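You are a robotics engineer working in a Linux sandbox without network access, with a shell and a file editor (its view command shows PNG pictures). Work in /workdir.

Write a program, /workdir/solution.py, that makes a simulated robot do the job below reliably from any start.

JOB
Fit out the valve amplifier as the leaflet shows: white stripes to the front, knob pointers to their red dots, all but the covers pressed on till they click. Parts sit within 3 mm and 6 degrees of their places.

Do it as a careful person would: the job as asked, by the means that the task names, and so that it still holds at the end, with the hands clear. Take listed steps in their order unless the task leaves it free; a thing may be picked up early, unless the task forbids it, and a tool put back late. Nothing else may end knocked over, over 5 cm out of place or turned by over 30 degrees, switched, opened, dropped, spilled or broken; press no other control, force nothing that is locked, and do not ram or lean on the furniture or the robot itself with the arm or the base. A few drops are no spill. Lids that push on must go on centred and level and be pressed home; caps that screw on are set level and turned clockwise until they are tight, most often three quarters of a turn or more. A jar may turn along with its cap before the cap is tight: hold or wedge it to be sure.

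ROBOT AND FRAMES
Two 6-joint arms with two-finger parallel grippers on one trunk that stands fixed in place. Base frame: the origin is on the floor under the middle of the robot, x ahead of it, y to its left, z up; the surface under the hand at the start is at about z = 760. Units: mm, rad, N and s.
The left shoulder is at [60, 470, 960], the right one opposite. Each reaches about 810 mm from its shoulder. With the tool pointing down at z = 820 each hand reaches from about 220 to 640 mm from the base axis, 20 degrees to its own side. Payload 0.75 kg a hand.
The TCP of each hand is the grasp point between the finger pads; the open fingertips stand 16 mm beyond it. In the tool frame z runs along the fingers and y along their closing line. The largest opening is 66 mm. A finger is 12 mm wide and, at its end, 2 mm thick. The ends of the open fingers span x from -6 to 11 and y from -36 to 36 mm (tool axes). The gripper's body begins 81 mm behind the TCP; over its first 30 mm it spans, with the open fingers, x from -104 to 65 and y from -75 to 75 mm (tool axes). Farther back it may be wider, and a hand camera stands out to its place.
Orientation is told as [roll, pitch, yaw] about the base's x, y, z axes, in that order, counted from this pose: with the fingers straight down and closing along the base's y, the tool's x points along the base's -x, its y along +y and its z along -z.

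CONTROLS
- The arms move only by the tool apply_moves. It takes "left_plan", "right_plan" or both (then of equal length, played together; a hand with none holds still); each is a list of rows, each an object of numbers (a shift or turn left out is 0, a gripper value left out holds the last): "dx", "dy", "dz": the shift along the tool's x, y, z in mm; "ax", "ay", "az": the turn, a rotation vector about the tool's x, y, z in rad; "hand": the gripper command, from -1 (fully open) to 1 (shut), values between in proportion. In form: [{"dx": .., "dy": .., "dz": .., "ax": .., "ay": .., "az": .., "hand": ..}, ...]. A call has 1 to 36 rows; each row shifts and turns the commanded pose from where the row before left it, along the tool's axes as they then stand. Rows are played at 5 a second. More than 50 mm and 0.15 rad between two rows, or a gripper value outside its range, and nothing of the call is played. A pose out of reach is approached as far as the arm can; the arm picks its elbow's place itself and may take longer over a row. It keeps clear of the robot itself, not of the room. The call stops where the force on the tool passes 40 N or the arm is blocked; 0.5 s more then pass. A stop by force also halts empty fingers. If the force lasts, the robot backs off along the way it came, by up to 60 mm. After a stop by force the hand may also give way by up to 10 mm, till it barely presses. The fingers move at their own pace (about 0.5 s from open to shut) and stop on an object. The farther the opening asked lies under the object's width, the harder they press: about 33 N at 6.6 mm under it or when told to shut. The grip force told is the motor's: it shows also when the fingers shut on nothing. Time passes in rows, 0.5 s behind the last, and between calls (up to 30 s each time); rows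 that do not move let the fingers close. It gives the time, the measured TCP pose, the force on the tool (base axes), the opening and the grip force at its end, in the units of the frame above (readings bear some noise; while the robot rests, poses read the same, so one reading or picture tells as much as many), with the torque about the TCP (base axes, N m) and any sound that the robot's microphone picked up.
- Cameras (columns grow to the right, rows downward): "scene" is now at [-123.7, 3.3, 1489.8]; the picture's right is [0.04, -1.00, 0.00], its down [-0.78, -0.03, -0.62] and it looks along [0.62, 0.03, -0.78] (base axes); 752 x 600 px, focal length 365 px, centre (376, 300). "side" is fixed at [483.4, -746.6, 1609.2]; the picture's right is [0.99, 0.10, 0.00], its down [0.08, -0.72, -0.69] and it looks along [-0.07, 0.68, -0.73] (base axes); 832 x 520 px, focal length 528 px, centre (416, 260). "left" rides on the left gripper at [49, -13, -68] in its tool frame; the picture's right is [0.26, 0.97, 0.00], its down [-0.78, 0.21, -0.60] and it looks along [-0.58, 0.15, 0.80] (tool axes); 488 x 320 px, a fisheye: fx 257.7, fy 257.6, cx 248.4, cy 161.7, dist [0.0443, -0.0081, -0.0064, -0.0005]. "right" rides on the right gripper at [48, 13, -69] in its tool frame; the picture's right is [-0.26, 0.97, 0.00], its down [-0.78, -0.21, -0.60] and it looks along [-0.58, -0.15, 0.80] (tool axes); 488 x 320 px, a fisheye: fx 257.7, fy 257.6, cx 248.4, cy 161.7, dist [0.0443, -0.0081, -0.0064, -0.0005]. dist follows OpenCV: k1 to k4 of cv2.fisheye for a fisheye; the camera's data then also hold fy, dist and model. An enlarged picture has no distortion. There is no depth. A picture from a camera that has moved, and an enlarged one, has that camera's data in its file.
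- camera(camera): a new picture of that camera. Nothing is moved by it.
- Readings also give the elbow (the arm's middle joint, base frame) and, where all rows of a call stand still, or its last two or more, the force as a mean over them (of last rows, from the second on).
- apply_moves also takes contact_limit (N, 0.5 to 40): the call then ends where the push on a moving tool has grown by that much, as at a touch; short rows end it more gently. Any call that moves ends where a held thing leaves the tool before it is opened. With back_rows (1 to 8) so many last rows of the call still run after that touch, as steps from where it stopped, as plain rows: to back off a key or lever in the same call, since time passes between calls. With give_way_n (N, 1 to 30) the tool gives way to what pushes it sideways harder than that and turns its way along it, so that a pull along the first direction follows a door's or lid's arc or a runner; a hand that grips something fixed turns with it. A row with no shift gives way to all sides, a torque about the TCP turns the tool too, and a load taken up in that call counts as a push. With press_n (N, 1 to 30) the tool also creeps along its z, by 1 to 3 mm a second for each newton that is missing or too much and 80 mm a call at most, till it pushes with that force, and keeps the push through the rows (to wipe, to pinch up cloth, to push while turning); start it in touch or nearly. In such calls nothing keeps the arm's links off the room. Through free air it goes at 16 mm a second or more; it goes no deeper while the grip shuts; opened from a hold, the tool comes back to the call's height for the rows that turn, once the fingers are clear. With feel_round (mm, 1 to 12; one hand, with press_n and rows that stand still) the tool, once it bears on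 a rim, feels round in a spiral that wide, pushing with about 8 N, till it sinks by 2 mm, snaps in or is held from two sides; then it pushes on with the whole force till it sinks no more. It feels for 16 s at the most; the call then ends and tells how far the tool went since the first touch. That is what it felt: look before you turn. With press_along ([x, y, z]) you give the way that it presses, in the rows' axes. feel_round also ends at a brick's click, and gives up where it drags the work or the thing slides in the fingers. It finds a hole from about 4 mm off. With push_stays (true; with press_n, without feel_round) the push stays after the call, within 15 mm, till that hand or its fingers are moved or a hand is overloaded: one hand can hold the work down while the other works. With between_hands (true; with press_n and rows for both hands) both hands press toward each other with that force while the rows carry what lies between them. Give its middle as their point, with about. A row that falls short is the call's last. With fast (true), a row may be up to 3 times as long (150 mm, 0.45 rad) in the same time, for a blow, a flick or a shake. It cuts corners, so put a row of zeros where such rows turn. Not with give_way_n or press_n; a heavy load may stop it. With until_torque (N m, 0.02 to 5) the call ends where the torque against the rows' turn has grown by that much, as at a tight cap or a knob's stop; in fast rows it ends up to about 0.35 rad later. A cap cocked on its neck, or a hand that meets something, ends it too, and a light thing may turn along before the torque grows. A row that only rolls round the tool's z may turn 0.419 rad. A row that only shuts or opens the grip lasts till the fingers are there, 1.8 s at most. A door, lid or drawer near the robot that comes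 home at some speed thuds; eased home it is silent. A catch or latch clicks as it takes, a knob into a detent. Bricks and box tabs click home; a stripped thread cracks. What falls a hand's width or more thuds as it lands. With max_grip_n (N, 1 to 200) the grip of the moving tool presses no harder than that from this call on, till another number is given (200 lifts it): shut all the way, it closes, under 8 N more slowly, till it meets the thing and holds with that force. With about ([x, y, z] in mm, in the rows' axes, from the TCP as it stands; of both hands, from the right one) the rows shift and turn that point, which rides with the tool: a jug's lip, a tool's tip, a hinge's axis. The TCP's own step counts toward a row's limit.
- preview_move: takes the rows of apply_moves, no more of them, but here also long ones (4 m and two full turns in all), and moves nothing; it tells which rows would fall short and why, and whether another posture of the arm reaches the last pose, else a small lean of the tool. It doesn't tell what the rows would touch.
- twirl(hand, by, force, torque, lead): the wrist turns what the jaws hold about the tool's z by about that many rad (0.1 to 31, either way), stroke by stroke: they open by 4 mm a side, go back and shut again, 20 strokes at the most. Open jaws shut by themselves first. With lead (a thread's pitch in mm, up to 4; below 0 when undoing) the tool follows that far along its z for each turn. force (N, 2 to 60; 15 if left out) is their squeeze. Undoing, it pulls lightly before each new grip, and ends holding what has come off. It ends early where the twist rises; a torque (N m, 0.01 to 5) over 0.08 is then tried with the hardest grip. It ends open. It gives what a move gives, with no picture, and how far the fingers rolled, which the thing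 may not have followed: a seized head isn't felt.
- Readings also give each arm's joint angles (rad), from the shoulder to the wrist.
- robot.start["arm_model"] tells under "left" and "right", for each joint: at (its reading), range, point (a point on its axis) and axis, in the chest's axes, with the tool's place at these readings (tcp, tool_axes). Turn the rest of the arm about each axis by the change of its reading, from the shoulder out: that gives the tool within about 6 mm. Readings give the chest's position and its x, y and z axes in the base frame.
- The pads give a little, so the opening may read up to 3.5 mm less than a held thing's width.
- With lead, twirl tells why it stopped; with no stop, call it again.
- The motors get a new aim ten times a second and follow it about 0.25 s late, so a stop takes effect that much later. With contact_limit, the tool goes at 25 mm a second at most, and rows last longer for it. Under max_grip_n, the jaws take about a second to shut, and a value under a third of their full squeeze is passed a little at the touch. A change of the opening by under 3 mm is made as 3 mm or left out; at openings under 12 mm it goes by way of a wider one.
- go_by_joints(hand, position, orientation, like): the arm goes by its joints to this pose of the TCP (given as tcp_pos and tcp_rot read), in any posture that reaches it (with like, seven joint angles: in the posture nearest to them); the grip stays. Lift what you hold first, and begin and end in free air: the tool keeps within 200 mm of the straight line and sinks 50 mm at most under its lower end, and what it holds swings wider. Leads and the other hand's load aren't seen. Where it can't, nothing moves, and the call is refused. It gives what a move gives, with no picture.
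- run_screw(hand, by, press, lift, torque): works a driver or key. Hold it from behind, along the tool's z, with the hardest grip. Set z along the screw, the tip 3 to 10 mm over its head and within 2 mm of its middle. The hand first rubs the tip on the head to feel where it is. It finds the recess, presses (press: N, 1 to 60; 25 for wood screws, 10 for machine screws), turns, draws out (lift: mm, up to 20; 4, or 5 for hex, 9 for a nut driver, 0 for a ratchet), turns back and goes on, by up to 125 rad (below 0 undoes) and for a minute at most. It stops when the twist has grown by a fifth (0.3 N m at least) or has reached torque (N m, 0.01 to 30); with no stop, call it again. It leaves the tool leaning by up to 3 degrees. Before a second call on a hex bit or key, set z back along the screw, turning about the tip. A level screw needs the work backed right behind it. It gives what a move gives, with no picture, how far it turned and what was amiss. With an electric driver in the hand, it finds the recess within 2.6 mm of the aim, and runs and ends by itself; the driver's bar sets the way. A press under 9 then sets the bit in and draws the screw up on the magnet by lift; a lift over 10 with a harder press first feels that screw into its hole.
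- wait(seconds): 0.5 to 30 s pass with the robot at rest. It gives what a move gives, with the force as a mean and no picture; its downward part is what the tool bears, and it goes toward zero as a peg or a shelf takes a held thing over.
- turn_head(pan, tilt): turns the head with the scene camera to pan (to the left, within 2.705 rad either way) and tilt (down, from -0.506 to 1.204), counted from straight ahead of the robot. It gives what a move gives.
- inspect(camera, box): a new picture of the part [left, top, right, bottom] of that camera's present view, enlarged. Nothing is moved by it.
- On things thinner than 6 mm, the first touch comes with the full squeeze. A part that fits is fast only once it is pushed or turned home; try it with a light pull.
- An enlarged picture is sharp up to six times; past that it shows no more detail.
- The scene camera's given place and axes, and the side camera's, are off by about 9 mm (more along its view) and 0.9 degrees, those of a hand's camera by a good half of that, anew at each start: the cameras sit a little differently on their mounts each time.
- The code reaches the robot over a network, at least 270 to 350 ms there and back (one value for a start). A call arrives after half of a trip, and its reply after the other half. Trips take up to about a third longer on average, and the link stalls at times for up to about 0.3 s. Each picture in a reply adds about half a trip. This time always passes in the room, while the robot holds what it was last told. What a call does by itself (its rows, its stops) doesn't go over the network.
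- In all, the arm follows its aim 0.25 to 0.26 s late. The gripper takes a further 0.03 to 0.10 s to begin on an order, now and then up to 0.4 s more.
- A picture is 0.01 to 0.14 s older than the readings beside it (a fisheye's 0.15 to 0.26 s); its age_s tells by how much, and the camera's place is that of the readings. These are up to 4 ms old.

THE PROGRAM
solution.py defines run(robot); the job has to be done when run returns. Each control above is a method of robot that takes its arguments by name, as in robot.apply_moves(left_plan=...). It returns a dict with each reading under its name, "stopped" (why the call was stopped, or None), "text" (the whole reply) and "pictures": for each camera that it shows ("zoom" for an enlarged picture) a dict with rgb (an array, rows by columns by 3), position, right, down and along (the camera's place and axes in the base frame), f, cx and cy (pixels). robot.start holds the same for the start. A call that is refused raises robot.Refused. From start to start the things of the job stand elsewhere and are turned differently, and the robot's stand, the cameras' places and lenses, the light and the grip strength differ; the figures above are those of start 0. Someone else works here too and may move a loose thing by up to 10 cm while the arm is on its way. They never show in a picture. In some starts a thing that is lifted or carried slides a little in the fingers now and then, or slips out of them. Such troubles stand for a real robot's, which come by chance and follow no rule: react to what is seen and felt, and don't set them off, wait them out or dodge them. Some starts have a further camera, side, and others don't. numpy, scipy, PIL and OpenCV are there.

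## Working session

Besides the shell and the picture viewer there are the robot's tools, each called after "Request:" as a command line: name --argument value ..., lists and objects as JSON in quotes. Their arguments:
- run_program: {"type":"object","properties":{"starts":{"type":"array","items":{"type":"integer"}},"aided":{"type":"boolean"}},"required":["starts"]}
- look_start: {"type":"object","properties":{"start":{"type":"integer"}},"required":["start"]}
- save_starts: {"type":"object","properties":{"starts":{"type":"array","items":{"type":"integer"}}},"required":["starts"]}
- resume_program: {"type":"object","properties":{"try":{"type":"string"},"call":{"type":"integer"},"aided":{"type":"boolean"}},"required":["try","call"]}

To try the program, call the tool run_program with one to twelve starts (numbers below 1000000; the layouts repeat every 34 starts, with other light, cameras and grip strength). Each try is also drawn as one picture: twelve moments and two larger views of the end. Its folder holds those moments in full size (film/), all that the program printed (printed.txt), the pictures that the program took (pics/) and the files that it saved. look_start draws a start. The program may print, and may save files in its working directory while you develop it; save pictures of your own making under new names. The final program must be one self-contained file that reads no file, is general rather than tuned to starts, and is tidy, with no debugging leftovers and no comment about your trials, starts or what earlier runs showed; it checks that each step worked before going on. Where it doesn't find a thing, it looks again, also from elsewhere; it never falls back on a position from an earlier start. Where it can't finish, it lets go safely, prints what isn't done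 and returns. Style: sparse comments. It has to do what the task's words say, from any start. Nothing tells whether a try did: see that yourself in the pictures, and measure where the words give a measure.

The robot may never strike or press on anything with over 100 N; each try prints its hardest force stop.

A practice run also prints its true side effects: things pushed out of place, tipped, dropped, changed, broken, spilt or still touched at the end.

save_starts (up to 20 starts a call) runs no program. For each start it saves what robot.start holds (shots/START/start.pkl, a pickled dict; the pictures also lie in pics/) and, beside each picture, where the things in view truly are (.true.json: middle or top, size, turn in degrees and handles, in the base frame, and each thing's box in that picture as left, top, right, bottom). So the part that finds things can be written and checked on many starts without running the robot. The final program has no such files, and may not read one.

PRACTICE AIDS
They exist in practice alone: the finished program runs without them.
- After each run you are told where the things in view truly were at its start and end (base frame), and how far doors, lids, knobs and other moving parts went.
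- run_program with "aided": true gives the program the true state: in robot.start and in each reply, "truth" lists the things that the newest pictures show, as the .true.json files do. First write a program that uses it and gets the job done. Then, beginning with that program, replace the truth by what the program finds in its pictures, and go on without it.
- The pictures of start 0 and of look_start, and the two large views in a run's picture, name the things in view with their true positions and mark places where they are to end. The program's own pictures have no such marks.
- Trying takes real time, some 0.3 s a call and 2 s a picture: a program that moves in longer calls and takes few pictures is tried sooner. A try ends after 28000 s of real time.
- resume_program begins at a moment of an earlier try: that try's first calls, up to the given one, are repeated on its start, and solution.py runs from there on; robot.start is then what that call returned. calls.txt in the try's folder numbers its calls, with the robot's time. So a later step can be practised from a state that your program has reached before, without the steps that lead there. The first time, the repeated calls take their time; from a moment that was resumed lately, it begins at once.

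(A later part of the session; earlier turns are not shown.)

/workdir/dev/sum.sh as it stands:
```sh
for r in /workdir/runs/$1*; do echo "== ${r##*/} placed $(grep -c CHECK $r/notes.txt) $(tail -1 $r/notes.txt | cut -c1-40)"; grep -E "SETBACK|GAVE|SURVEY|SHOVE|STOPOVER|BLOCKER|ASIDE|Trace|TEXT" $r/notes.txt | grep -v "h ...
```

Request:
run_program --starts '[14,114,117,136,141,156,157,158,160,162]'

```text
start 14: the program ran to its end; ended at 3855 s after 2310 calls; force stops 0; side effects: none; picture: runs/031_start14/film.png
truly, at the start (base frame, mm): transformer cover middle [575.0, -108.0, 792.0], turned -89.0 degrees; transformer cover middle [572.0, -199.0, 792.0], turned -165.0 degrees; power valve middle [363.0, 610.0, 775.0], turned 92.0 degrees; power valve middle [480.0, 405.0, 811.0], turned -90.0 degrees; power valve middle [465.0, 307.0, 783.0], turned 20.0 degrees; power valve middle [575.0, 405.0, 811.0], turned -90.0 degrees; driver valve middle [385.0, 333.0, 799.0], turned -90.0 degrees; driver valve middle [480.0, 477.0, 799.0], turned -90.0 degrees; rectifier valve middle [575.0, 333.0, 817.0], turned -90.0 degrees; capacitor middle [388.0, 441.0, 783.0], turned 54.0 degrees; capacitor middle [615.0, 463.0, 783.0], turned -31.0 degrees; valve shield middle [450.0, -158.0, 786.0], turned -127.0 degrees; valve shield middle [580.0, -276.0, 786.0], turned -167.0 degrees; amplifier knob middle [390.0, -96.0, 776.0], turned -89.0 degrees; amplifier knob middle [391.0, -166.0, 776.0], turned -89.0 degrees; amplifier knob middle [406.0, -222.0, 776.0], turned 19.0 degrees
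truly, at the end (base frame, mm): transformer cover middle [547.0, 22.0, 828.0], turned 90.0 degrees; transformer cover middle [547.0, 228.0, 828.0], turned -90.0 degrees; power valve middle [480.0, 156.0, 847.0], turned -90.0 degrees; power valve middle [480.0, 32.0, 847.0], turned -89.0 degrees; power valve middle [480.0, 218.0, 847.0], turned -90.0 degrees; power valve middle [480.0, 94.0, 847.0], turned -91.0 degrees; driver valve middle [416.0, 72.0, 835.0], turned -90.0 degrees; driver valve middle [416.0, 178.0, 835.0], turned -90.0 degrees; rectifier valve middle [547.0, 125.0, 853.0], turned -90.0 degrees; capacitor middle [547.0, 172.0, 837.0], turned -90.0 degrees; capacitor middle [547.0, 78.0, 837.0], turned -90.0 degrees; valve shield middle [416.0, 178.0, 838.0], turned 168.0 degrees; valve shield middle [609.0, -363.0, 779.0], turned 109.0 degrees; amplifier knob middle [414.0, 233.0, 816.0], turned -90.0 degrees; amplifier knob middle [390.0, -92.0, 781.0], turned 178.0 degrees; amplifier knob middle [414.0, 17.0, 816.0], turned -91.0 degrees

start 114: the program ran to its end; ended at 2457 s after 1410 calls; force stops 0; side effects: none; picture: runs/031_start114/film.png
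truly, at the start (base frame, mm): transformer cover middle [472.0, -167.0, 792.0], turned -88.0 degrees; transformer cover middle [477.0, -276.0, 792.0], turned -88.0 degrees; power valve middle [285.0, 427.0, 811.0], turned -90.0 degrees; power valve middle [380.0, 355.0, 811.0], turned -90.0 degrees; power valve middle [360.0, 308.0, 782.0], turned 127.0 degrees; power valve middle [475.0, 355.0, 811.0], turned -90.0 degrees; driver valve middle [316.0, 338.0, 783.0], turned 169.0 degrees; driver valve middle [380.0, 427.0, 799.0], turned -90.0 degrees; rectifier valve middle [475.0, 283.0, 817.0], turned -90.0 degrees; capacitor middle [349.0, 360.0, 783.0], turned 0.0 degrees; capacitor middle [455.0, 458.0, 783.0], turned 130.0 degrees; valve shield middle [350.0, -191.0, 786.0], turned 20.0 degrees; valve shield middle [363.0, -263.0, 786.0], turned -12.0 degrees; amplifier knob middle [305.0, -140.0, 776.0], turned -84.0 degrees; amplifier knob middle [290.0, -229.0, 776.0], turned -88.0 degrees; amplifier knob middle [293.0, -299.0, 776.0], turned -88.0 degrees
truly, at the end (base frame, mm): transformer cover middle [447.0, 178.0, 828.0], turned 90.0 degrees; transformer cover middle [446.0, -28.0, 828.0], turned -180.0 degrees; power valve middle [380.0, 44.0, 847.0], turned -90.0 degrees; power valve middle [380.0, 106.0, 847.0], turned -90.0 degrees; power valve middle [380.0, 168.0, 847.0], turned -89.0 degrees; power valve middle [380.0, -18.0, 847.0], turned -90.0 degrees; driver valve middle [316.0, 128.0, 835.0], turned -90.0 degrees; driver valve middle [316.0, 22.0, 835.0], turned -90.0 degrees; rectifier valve middle [447.0, 75.0, 853.0], turned -90.0 degrees; capacitor middle [447.0, 122.0, 837.0], turned -91.0 degrees; capacitor middle [447.0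, 28.0, 837.0], turned -90.0 degrees; valve shield middle [316.0, 128.0, 838.0], turned -103.0 degrees; valve shield middle [316.0, 22.0, 838.0], turned -32.0 degrees; amplifier knob middle [314.0, 183.0, 816.0], turned -92.0 degrees; amplifier knob middle [314.0, 75.0, 816.0], turned -91.0 degrees; amplifier knob middle [314.0, -33.0, 816.0], turned -90.0 degrees

start 117: the program ran to its end; ended at 2003 s after 1233 calls; force stops 0; side effects: none; picture: runs/031_start117/film.png
truly, at the start (base frame, mm): transformer cover middle [570.0, -255.0, 792.0], turned -90.0 degrees; transformer cover middle [570.0, -365.0, 792.0], turned -90.0 degrees; power valve middle [401.0, 321.0, 811.0], turned -86.0 degrees; power valve middle [501.0, 255.0, 811.0], turned -86.0 degrees; power valve middle [505.0, 183.0, 811.0], turned -86.0 degrees; power valve middle [606.0, 290.0, 782.0], turned -108.0 degrees; driver valve middle [411.0, 177.0, 799.0], turned -86.0 degrees; driver valve middle [496.0, 327.0, 799.0], turned -86.0 degrees; rectifier valve middle [600.0, 189.0, 817.0], turned -86.0 degrees; capacitor middle [380.0, 231.0, 783.0], turned 16.0 degrees; capacitor middle [591.0, 333.0, 801.0], turned -87.0 degrees; valve shield middle [490.0, -278.0, 786.0], turned -60.0 degrees; valve shield middle [496.0, -421.0, 786.0], turned -45.0 degrees; amplifier knob middle [398.0, -223.0, 776.0], turned -74.0 degrees; amplifier knob middle [385.0, -310.0, 776.0], turned -90.0 degrees; amplifier knob middle [379.0, -393.0, 776.0], turned -28.0 degrees
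truly, at the end (base frame, mm): transformer cover middle [547.0, -128.0, 828.0], turned -89.0 degrees; transformer cover middle [547.0, 78.0, 828.0], turned -90.0 degrees; power valve middle [480.0, 6.0, 847.0], turned -90.0 degrees; power valve middle [480.0, -56.0, 847.0], turned -90.0 degrees; power valve middle [480.0, 68.0, 847.0], turned -90.0 degrees; power valve middle [480.0, -118.0, 847.0], turned -90.0 degrees; driver valve middle [416.0, 28.0, 835.0], turned -90.0 degrees; driver valve middle [416.0, -78.0, 835.0], turned -90.0 degrees; rectifier valve middle [547.0, -25.0, 853.0], turned -90.0 degrees; capacitor middle [547.0, -72.0, 837.0], turned -89.0 degrees; capacitor middle [547.0, 22.0, 837.0], turned -90.0 degrees; valve shield middle [416.0, 28.0, 838.0], turned -116.0 degrees; valve shield middle [416.0, -78.0, 838.0], turned -90.0 degrees; amplifier knob middle [414.0, 83.0, 816.0], turned -88.0 degrees; amplifier knob middle [414.0, -133.0, 816.0], turned -88.0 degrees; amplifier knob middle [414.0, -25.0, 816.0], turned -89.0 degrees

start 136: the program ran to its end; ended at 4168 s after 2167 calls; force stops 0; side effects: amp can1 on the floor; picture: runs/031_start136/film.png
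truly, at the start (base frame, mm): transformer cover middle [468.0, -145.0, 792.0], turned -88.0 degrees; transformer cover middle [473.0, -255.0, 792.0], turned -88.0 degrees; power valve middle [275.0, 414.0, 811.0], turned -82.0 degrees; power valve middle [379.0, 355.0, 811.0], turned -82.0 degrees; power valve middle [389.0, 284.0, 811.0], turned -82.0 degrees; power valve middle [473.0, 368.0, 811.0], turned -82.0 degrees; driver valve middle [295.0, 271.0, 799.0], turned -82.0 degrees; driver valve middle [370.0, 427.0, 799.0], turned -82.0 degrees; rectifier valve middle [483.0, 297.0, 817.0], turned -82.0 degrees; capacitor middle [251.0, 337.0, 783.0], turned -51.0 degrees; capacitor middle [320.0, 347.0, 783.0], turned 100.0 degrees; valve shield middle [362.0, -170.0, 786.0], turned -157.0 degrees; valve shield middle [373.0, -318.0, 786.0], turned 60.0 degrees; amplifier knob middle [296.0, -140.0, 776.0], turned -107.0 degrees; amplifier knob middle [286.0, -208.0, 776.0], turned -88.0 degrees; amplifier knob middle [289.0, -278.0, 776.0], turned -88.0 degrees
truly, at the end (base frame, mm): transformer cover middle [447.0, 178.0, 828.0], turned 0.0 degrees; transformer cover middle [446.0, -28.0, 828.0], turned -180.0 degrees; power valve middle [380.0, 168.0, 847.0], turned -90.0 degrees; power valve middle [380.0, 44.0, 847.0], turned -91.0 degrees; power valve middle [380.0, -18.0, 847.0], turned -89.0 degrees; power valve middle [380.0, 106.0, 847.0], turned -90.0 degrees; driver valve middle [316.0, 22.0, 835.0], turned -90.0 degrees; driver valve middle [316.0, 128.0, 835.0], turned -90.0 degrees; rectifier valve middle [447.0, 75.0, 853.0], turned -90.0 degrees; capacitor middle [447.0, 28.0, 837.0], turned -90.0 degrees; capacitor middle [447.0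, 122.0, 837.0], turned -90.0 degrees; valve shield middle [364.0, -172.0, 787.0], turned -59.0 degrees; valve shield middle [325.0, -1087.0, 19.0], turned -176.0 degrees; amplifier knob middle [314.0, 75.0, 816.0], turned -92.0 degrees; amplifier knob middle [314.0, 183.0, 816.0], turned -90.0 degrees; amplifier knob middle [289.0, -278.0, 776.0], turned -88.0 degrees

start 141: the program ran to its end; ended at 2109 s after 1236 calls; force stops 0; side effects: none; picture: runs/031_start141/film.png
truly, at the start (base frame, mm): transformer cover middle [573.0, -313.0, 792.0], turned -92.0 degrees; transformer cover middle [569.0, -423.0, 792.0], turned -92.0 degrees; power valve middle [381.0, 285.0, 811.0], turned -90.0 degrees; power valve middle [477.0, 214.0, 811.0], turned -90.0 degrees; power valve middle [477.0, 142.0, 811.0], turned -90.0 degrees; power valve middle [552.0, 246.0, 783.0], turned 101.0 degrees; driver valve middle [367.0, 171.0, 783.0], turned 123.0 degrees; driver valve middle [476.0, 286.0, 799.0], turned -90.0 degrees; rectifier valve middle [572.0, 143.0, 817.0], turned -90.0 degrees; capacitor middle [382.0, 213.0, 801.0], turned -90.0 degrees; capacitor middle [571.0, 287.0, 801.0], turned -90.0 degrees; valve shield middle [425.0, -448.0, 786.0], turned 67.0 degrees; valve shield middle [498.0, -402.0, 786.0], turned 13.0 degrees; amplifier knob middle [380.0, -278.0, 776.0], turned -68.0 degrees; amplifier knob middle [386.0, -362.0, 776.0], turned -92.0 degrees; amplifier knob middle [366.0, -415.0, 776.0], turned -31.0 degrees
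truly, at the end (base frame, mm): transformer cover middle [548.0, 28.0, 828.0], turned 0.0 degrees; transformer cover middle [547.0, -178.0, 828.0], turned -90.0 degrees; power valve middle [480.0, -106.0, 847.0], turned -90.0 degrees; power valve middle [480.0, 18.0, 847.0], turned -91.0 degrees; power valve middle [480.0, -44.0, 847.0], turned -90.0 degrees; power valve middle [480.0, -168.0, 847.0], turned -90.0 degrees; driver valve middle [416.0, -128.0, 835.0], turned -90.0 degrees; driver valve middle [416.0, -22.0, 835.0], turned -90.0 degrees; rectifier valve middle [547.0, -75.0, 853.0], turned -89.0 degrees; capacitor middle [547.0, -122.0, 837.0], turned -90.0 degrees; capacitor middle [547.0, -28.0, 837.0], turned -91.0 degrees; valve shield middle [416.0, -128.0, 838.0], turned 179.0 degrees; valve shield middle [416.0, -22.0, 838.0], turned -64.0 degrees; amplifier knob middle [414.0, -75.0, 816.0], turned -92.0 degrees; amplifier knob middle [414.0, -183.0, 816.0], turned -88.0 degrees; amplifier knob middle [414.0, 33.0, 816.0], turned -90.0 degrees

start 156: the program ran to its end; ended at 2345 s after 1402 calls; force stops 0; side effects: none; picture: runs/031_start156/film.png
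truly, at the start (base frame, mm): transformer cover middle [571.0, -213.0, 792.0], turned -91.0 degrees; transformer cover middle [570.0, -323.0, 792.0], turned -91.0 degrees; power valve middle [395.0, 379.0, 811.0], turned -89.0 degrees; power valve middle [492.0, 309.0, 811.0], turned -89.0 degrees; power valve middle [484.0, 276.0, 782.0], turned 80.0 degrees; power valve middle [587.0, 312.0, 811.0], turned -89.0 degrees; driver valve middle [399.0, 235.0, 799.0], turned -89.0 degrees; driver valve middle [490.0, 381.0, 799.0], turned -89.0 degrees; rectifier valve middle [589.0, 240.0, 817.0], turned -89.0 degrees; capacitor middle [435.0, 314.0, 783.0], turned -108.0 degrees; capacitor middle [522.0, 368.0, 783.0], turned 170.0 degrees; valve shield middle [481.0, -198.0, 802.0], turned -91.0 degrees; valve shield middle [489.0, -375.0, 786.0], turned 108.0 degrees; amplifier knob middle [403.0, -196.0, 776.0], turned 144.0 degrees; amplifier knob middle [386.0, -267.0, 776.0], turned -91.0 degrees; amplifier knob middle [385.0, -337.0, 776.0], turned -91.0 degrees
truly, at the end (base frame, mm): transformer cover middle [547.0, -78.0, 828.0], turned -89.0 degrees; transformer cover middle [546.0, 129.0, 828.0], turned 0.0 degrees; power valve middle [480.0, 118.0, 847.0], turned -90.0 degrees; power valve middle [480.0, 56.0, 847.0], turned -90.0 degrees; power valve middle [480.0, -68.0, 847.0], turned -91.0 degrees; power valve middle [480.0, -6.0, 847.0], turned -90.0 degrees; driver valve middle [416.0, -28.0, 835.0], turned -90.0 degrees; driver valve middle [416.0, 78.0, 835.0], turned -90.0 degrees; rectifier valve middle [547.0, 25.0, 853.0], turned -88.0 degrees; capacitor middle [547.0, -22.0, 837.0], turned -91.0 degrees; capacitor middle [547.0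, 72.0, 837.0], turned -90.0 degrees; valve shield middle [416.0, -28.0, 838.0], turned 44.0 degrees; valve shield middle [416.0, 78.0, 838.0], turned -90.0 degrees; amplifier knob middle [414.0, 133.0, 816.0], turned -90.0 degrees; amplifier knob middle [414.0, 25.0, 816.0], turned -89.0 degrees; amplifier knob middle [414.0, -83.0, 816.0], turned -89.0 degrees

start 157: the program ran to its end; ended at 2203 s after 1333 calls; force stops 0; side effects: none; picture: runs/031_start157/film.png
truly, at the start (base frame, mm): transformer cover middle [584.0, -255.0, 792.0], turned -169.0 degrees; transformer cover middle [573.0, -379.0, 792.0], turned -96.0 degrees; power valve middle [410.0, 323.0, 811.0], turned -89.0 degrees; power valve middle [506.0, 253.0, 811.0], turned -89.0 degrees; power valve middle [508.0, 181.0, 811.0], turned -89.0 degrees; power valve middle [601.0, 255.0, 811.0], turned -89.0 degrees; driver valve middle [413.0, 179.0, 799.0], turned -89.0 degrees; driver valve middle [505.0, 325.0, 799.0], turned -89.0 degrees; rectifier valve middle [603.0, 183.0, 817.0], turned -89.0 degrees; capacitor middle [393.0, 224.0, 783.0], turned 152.0 degrees; capacitor middle [551.0, 326.0, 783.0], turned -64.0 degrees; valve shield middle [481.0, -224.0, 786.0], turned 22.0 degrees; valve shield middle [482.0, -429.0, 786.0], turned -71.0 degrees; amplifier knob middle [384.0, -243.0, 776.0], turned 45.0 degrees; amplifier knob middle [394.0, -307.0, 776.0], turned -96.0 degrees; amplifier knob middle [388.0, -377.0, 776.0], turned -96.0 degrees
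truly, at the end (base frame, mm): transformer cover middle [546.0, -129.0, 828.0], turned 180.0 degrees; transformer cover middle [546.0, 79.0, 828.0], turned 0.0 degrees; power valve middle [480.0, -56.0, 847.0], turned -90.0 degrees; power valve middle [480.0, 6.0, 847.0], turned -90.0 degrees; power valve middle [480.0, 68.0, 847.0], turned -90.0 degrees; power valve middle [480.0, -118.0, 847.0], turned -91.0 degrees; driver valve middle [416.0, -78.0, 835.0], turned -91.0 degrees; driver valve middle [416.0, 28.0, 835.0], turned -90.0 degrees; rectifier valve middle [547.0, -25.0, 853.0], turned -90.0 degrees; capacitor middle [547.0, -72.0, 837.0], turned -89.0 degrees; capacitor middle [547.0, 22.0, 837.0], turned -90.0 degrees; valve shield middle [416.0, -78.0, 838.0], turned -87.0 degrees; valve shield middle [416.0, 28.0, 838.0], turned -90.0 degrees; amplifier knob middle [414.0, -25.0, 816.0], turned -89.0 degrees; amplifier knob middle [414.0, -133.0, 816.0], turned -89.0 degrees; amplifier knob middle [414.0, 83.0, 816.0], turned -90.0 degrees

start 158: the program ran to its end; ended at 2036 s after 1247 calls; force stops 0; side effects: none; picture: runs/031_start158/film.png
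truly, at the start (base frame, mm): transformer cover middle [566.0, -159.0, 792.0], turned -89.0 degrees; transformer cover middle [552.0, -264.0, 792.0], turned -108.0 degrees; power valve middle [407.0, 454.0, 811.0], turned -101.0 degrees; power valve middle [486.0, 365.0, 811.0], turned -101.0 degrees; power valve middle [472.0, 294.0, 811.0], turned -101.0 degrees; power valve middle [579.0, 346.0, 811.0], turned -101.0 degrees; driver valve middle [378.0, 313.0, 799.0], turned -101.0 degrees; driver valve middle [500.0, 435.0, 799.0], turned -101.0 degrees; rectifier valve middle [565.0, 276.0, 817.0], turned -101.0 degrees; capacitor middle [546.0, 412.0, 783.0], turned -170.0 degrees; capacitor middle [593.0, 417.0, 801.0], turned -101.0 degrees; valve shield middle [452.0, -116.0, 786.0], turned -117.0 degrees; valve shield middle [479.0, -226.0, 786.0], turned 118.0 degrees; amplifier knob middle [377.0, -170.0, 776.0], turned 76.0 degrees; amplifier knob middle [381.0, -217.0, 776.0], turned -89.0 degrees; amplifier knob middle [382.0, -287.0, 776.0], turned -89.0 degrees
truly, at the end (base frame, mm): transformer cover middle [546.0, -28.0, 828.0], turned 0.0 degrees; transformer cover middle [546.0, 179.0, 828.0], turned -90.0 degrees; power valve middle [480.0, 168.0, 847.0], turned -90.0 degrees; power valve middle [480.0, -18.0, 847.0], turned -90.0 degrees; power valve middle [480.0, 44.0, 847.0], turned -90.0 degrees; power valve middle [480.0, 106.0, 847.0], turned -89.0 degrees; driver valve middle [416.0, 128.0, 835.0], turned -90.0 degrees; driver valve middle [416.0, 22.0, 835.0], turned -90.0 degrees; rectifier valve middle [547.0, 75.0, 853.0], turned -90.0 degrees; capacitor middle [547.0, 122.0, 837.0], turned -91.0 degrees; capacitor middle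 [547.0, 28.0, 837.0], turned -91.0 degrees; valve shield middle [416.0, 22.0, 838.0], turned -8.0 degrees; valve shield middle [416.0, 128.0, 838.0], turned -162.0 degrees; amplifier knob middle [414.0, -33.0, 816.0], turned -90.0 degrees; amplifier knob middle [414.0, 183.0, 816.0], turned -91.0 degrees; amplifier knob middle [414.0, 75.0, 816.0], turned -89.0 degrees

start 160: the program ran to its end; ended at 1945 s after 1189 calls; force stops 0; side effects: none; picture: runs/031_start160/film.png
truly, at the start (base frame, mm): transformer cover middle [487.0, -179.0, 792.0], turned -92.0 degrees; transformer cover middle [483.0, -289.0, 792.0], turned -92.0 degrees; power valve middle [291.0, 411.0, 811.0], turned -86.0 degrees; power valve middle [391.0, 346.0, 811.0], turned -86.0 degrees; power valve middle [396.0, 274.0, 811.0], turned -86.0 degrees; power valve middle [486.0, 353.0, 811.0], turned -86.0 degrees; driver valve middle [301.0, 268.0, 799.0], turned -86.0 degrees; driver valve middle [386.0, 418.0, 799.0], turned -86.0 degrees; rectifier valve middle [491.0, 281.0, 817.0], turned -86.0 degrees; capacitor middle [343.0, 342.0, 783.0], turned -120.0 degrees; capacitor middle [480.0, 425.0, 801.0], turned -86.0 degrees; valve shield middle [417.0, -137.0, 786.0], turned 28.0 degrees; valve shield middle [413.0, -246.0, 786.0], turned 158.0 degrees; amplifier knob middle [303.0, -157.0, 776.0], turned -92.0 degrees; amplifier knob middle [314.0, -219.0, 776.0], turned -153.0 degrees; amplifier knob middle [298.0, -297.0, 776.0], turned -92.0 degrees
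truly, at the end (base frame, mm): transformer cover middle [447.0, 179.0, 828.0], turned 0.0 degrees; transformer cover middle [446.0, -28.0, 828.0], turned -180.0 degrees; power valve middle [380.0, 168.0, 847.0], turned -90.0 degrees; power valve middle [380.0, -18.0, 847.0], turned -89.0 degrees; power valve middle [380.0, 106.0, 847.0], turned -91.0 degrees; power valve middle [380.0, 44.0, 847.0], turned -90.0 degrees; driver valve middle [316.0, 22.0, 835.0], turned -90.0 degrees; driver valve middle [316.0, 128.0, 835.0], turned -90.0 degrees; rectifier valve middle [447.0, 75.0, 853.0], turned -90.0 degrees; capacitor middle [447.0, 122.0, 837.0], turned -91.0 degrees; capacitor middle [447.0, 28.0, 837.0], turned -91.0 degrees; valve shield middle [316.0, 128.0, 838.0], turned -106.0 degrees; valve shield middle [316.0, 22.0, 838.0], turned 91.0 degrees; amplifier knob middle [314.0, 183.0, 816.0], turned -92.0 degrees; amplifier knob middle [314.0, 75.0, 816.0], turned -91.0 degrees; amplifier knob middle [314.0, -33.0, 816.0], turned -89.0 degrees

start 162: the program ran to its end; ended at 1935 s after 1206 calls; force stops 0; side effects: none; picture: runs/031_start162/film.png
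truly, at the start (base frame, mm): transformer cover middle [470.0, -255.0, 792.0], turned -90.0 degrees; transformer cover middle [470.0, -365.0, 792.0], turned -90.0 degrees; power valve middle [288.0, 278.0, 782.0], turned -95.0 degrees; power valve middle [392.0, 252.0, 811.0], turned -86.0 degrees; power valve middle [397.0, 180.0, 811.0], turned -86.0 degrees; power valve middle [487.0, 259.0, 811.0], turned -86.0 degrees; driver valve middle [303.0, 174.0, 799.0], turned -86.0 degrees; driver valve middle [387.0, 324.0, 799.0], turned -86.0 degrees; rectifier valve middle [492.0, 187.0, 817.0], turned -86.0 degrees; capacitor middle [298.0, 246.0, 801.0], turned -86.0 degrees; capacitor middle [442.0, 236.0, 783.0], turned -3.0 degrees; valve shield middle [342.0, -203.0, 786.0], turned -152.0 degrees; valve shield middle [375.0, -406.0, 786.0], turned 40.0 degrees; amplifier knob middle [285.0, -240.0, 776.0], turned -90.0 degrees; amplifier knob middle [266.0, -311.0, 776.0], turned 18.0 degrees; amplifier knob middle [285.0, -380.0, 776.0], turned -90.0 degrees
truly, at the end (base frame, mm): transformer cover middle [448.0, -128.0, 828.0], turned -90.0 degrees; transformer cover middle [446.0, 78.0, 828.0], turned -90.0 degrees; power valve middle [380.0, -118.0, 847.0], turned -91.0 degrees; power valve middle [380.0, 6.0, 847.0], turned -90.0 degrees; power valve middle [380.0, -56.0, 847.0], turned -91.0 degrees; power valve middle [380.0, 68.0, 847.0], turned -90.0 degrees; driver valve middle [316.0, -78.0, 835.0], turned -90.0 degrees; driver valve middle [316.0, 28.0, 835.0], turned -90.0 degrees; rectifier valve middle [447.0, -25.0, 853.0], turned -89.0 degrees; capacitor middle [447.0, -72.0, 837.0], turned -90.0 degrees; capacitor middle [447.0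, 22.0, 837.0], turned -90.0 degrees; valve shield middle [316.0, 28.0, 838.0], turned -75.0 degrees; valve shield middle [316.0, -78.0, 838.0], turned -90.0 degrees; amplifier knob middle [314.0, -25.0, 816.0], turned -89.0 degrees; amplifier knob middle [314.0, -133.0, 816.0], turned -90.0 degrees; amplifier knob middle [314.0, 83.0, 816.0], turned -92.0 degrees
```

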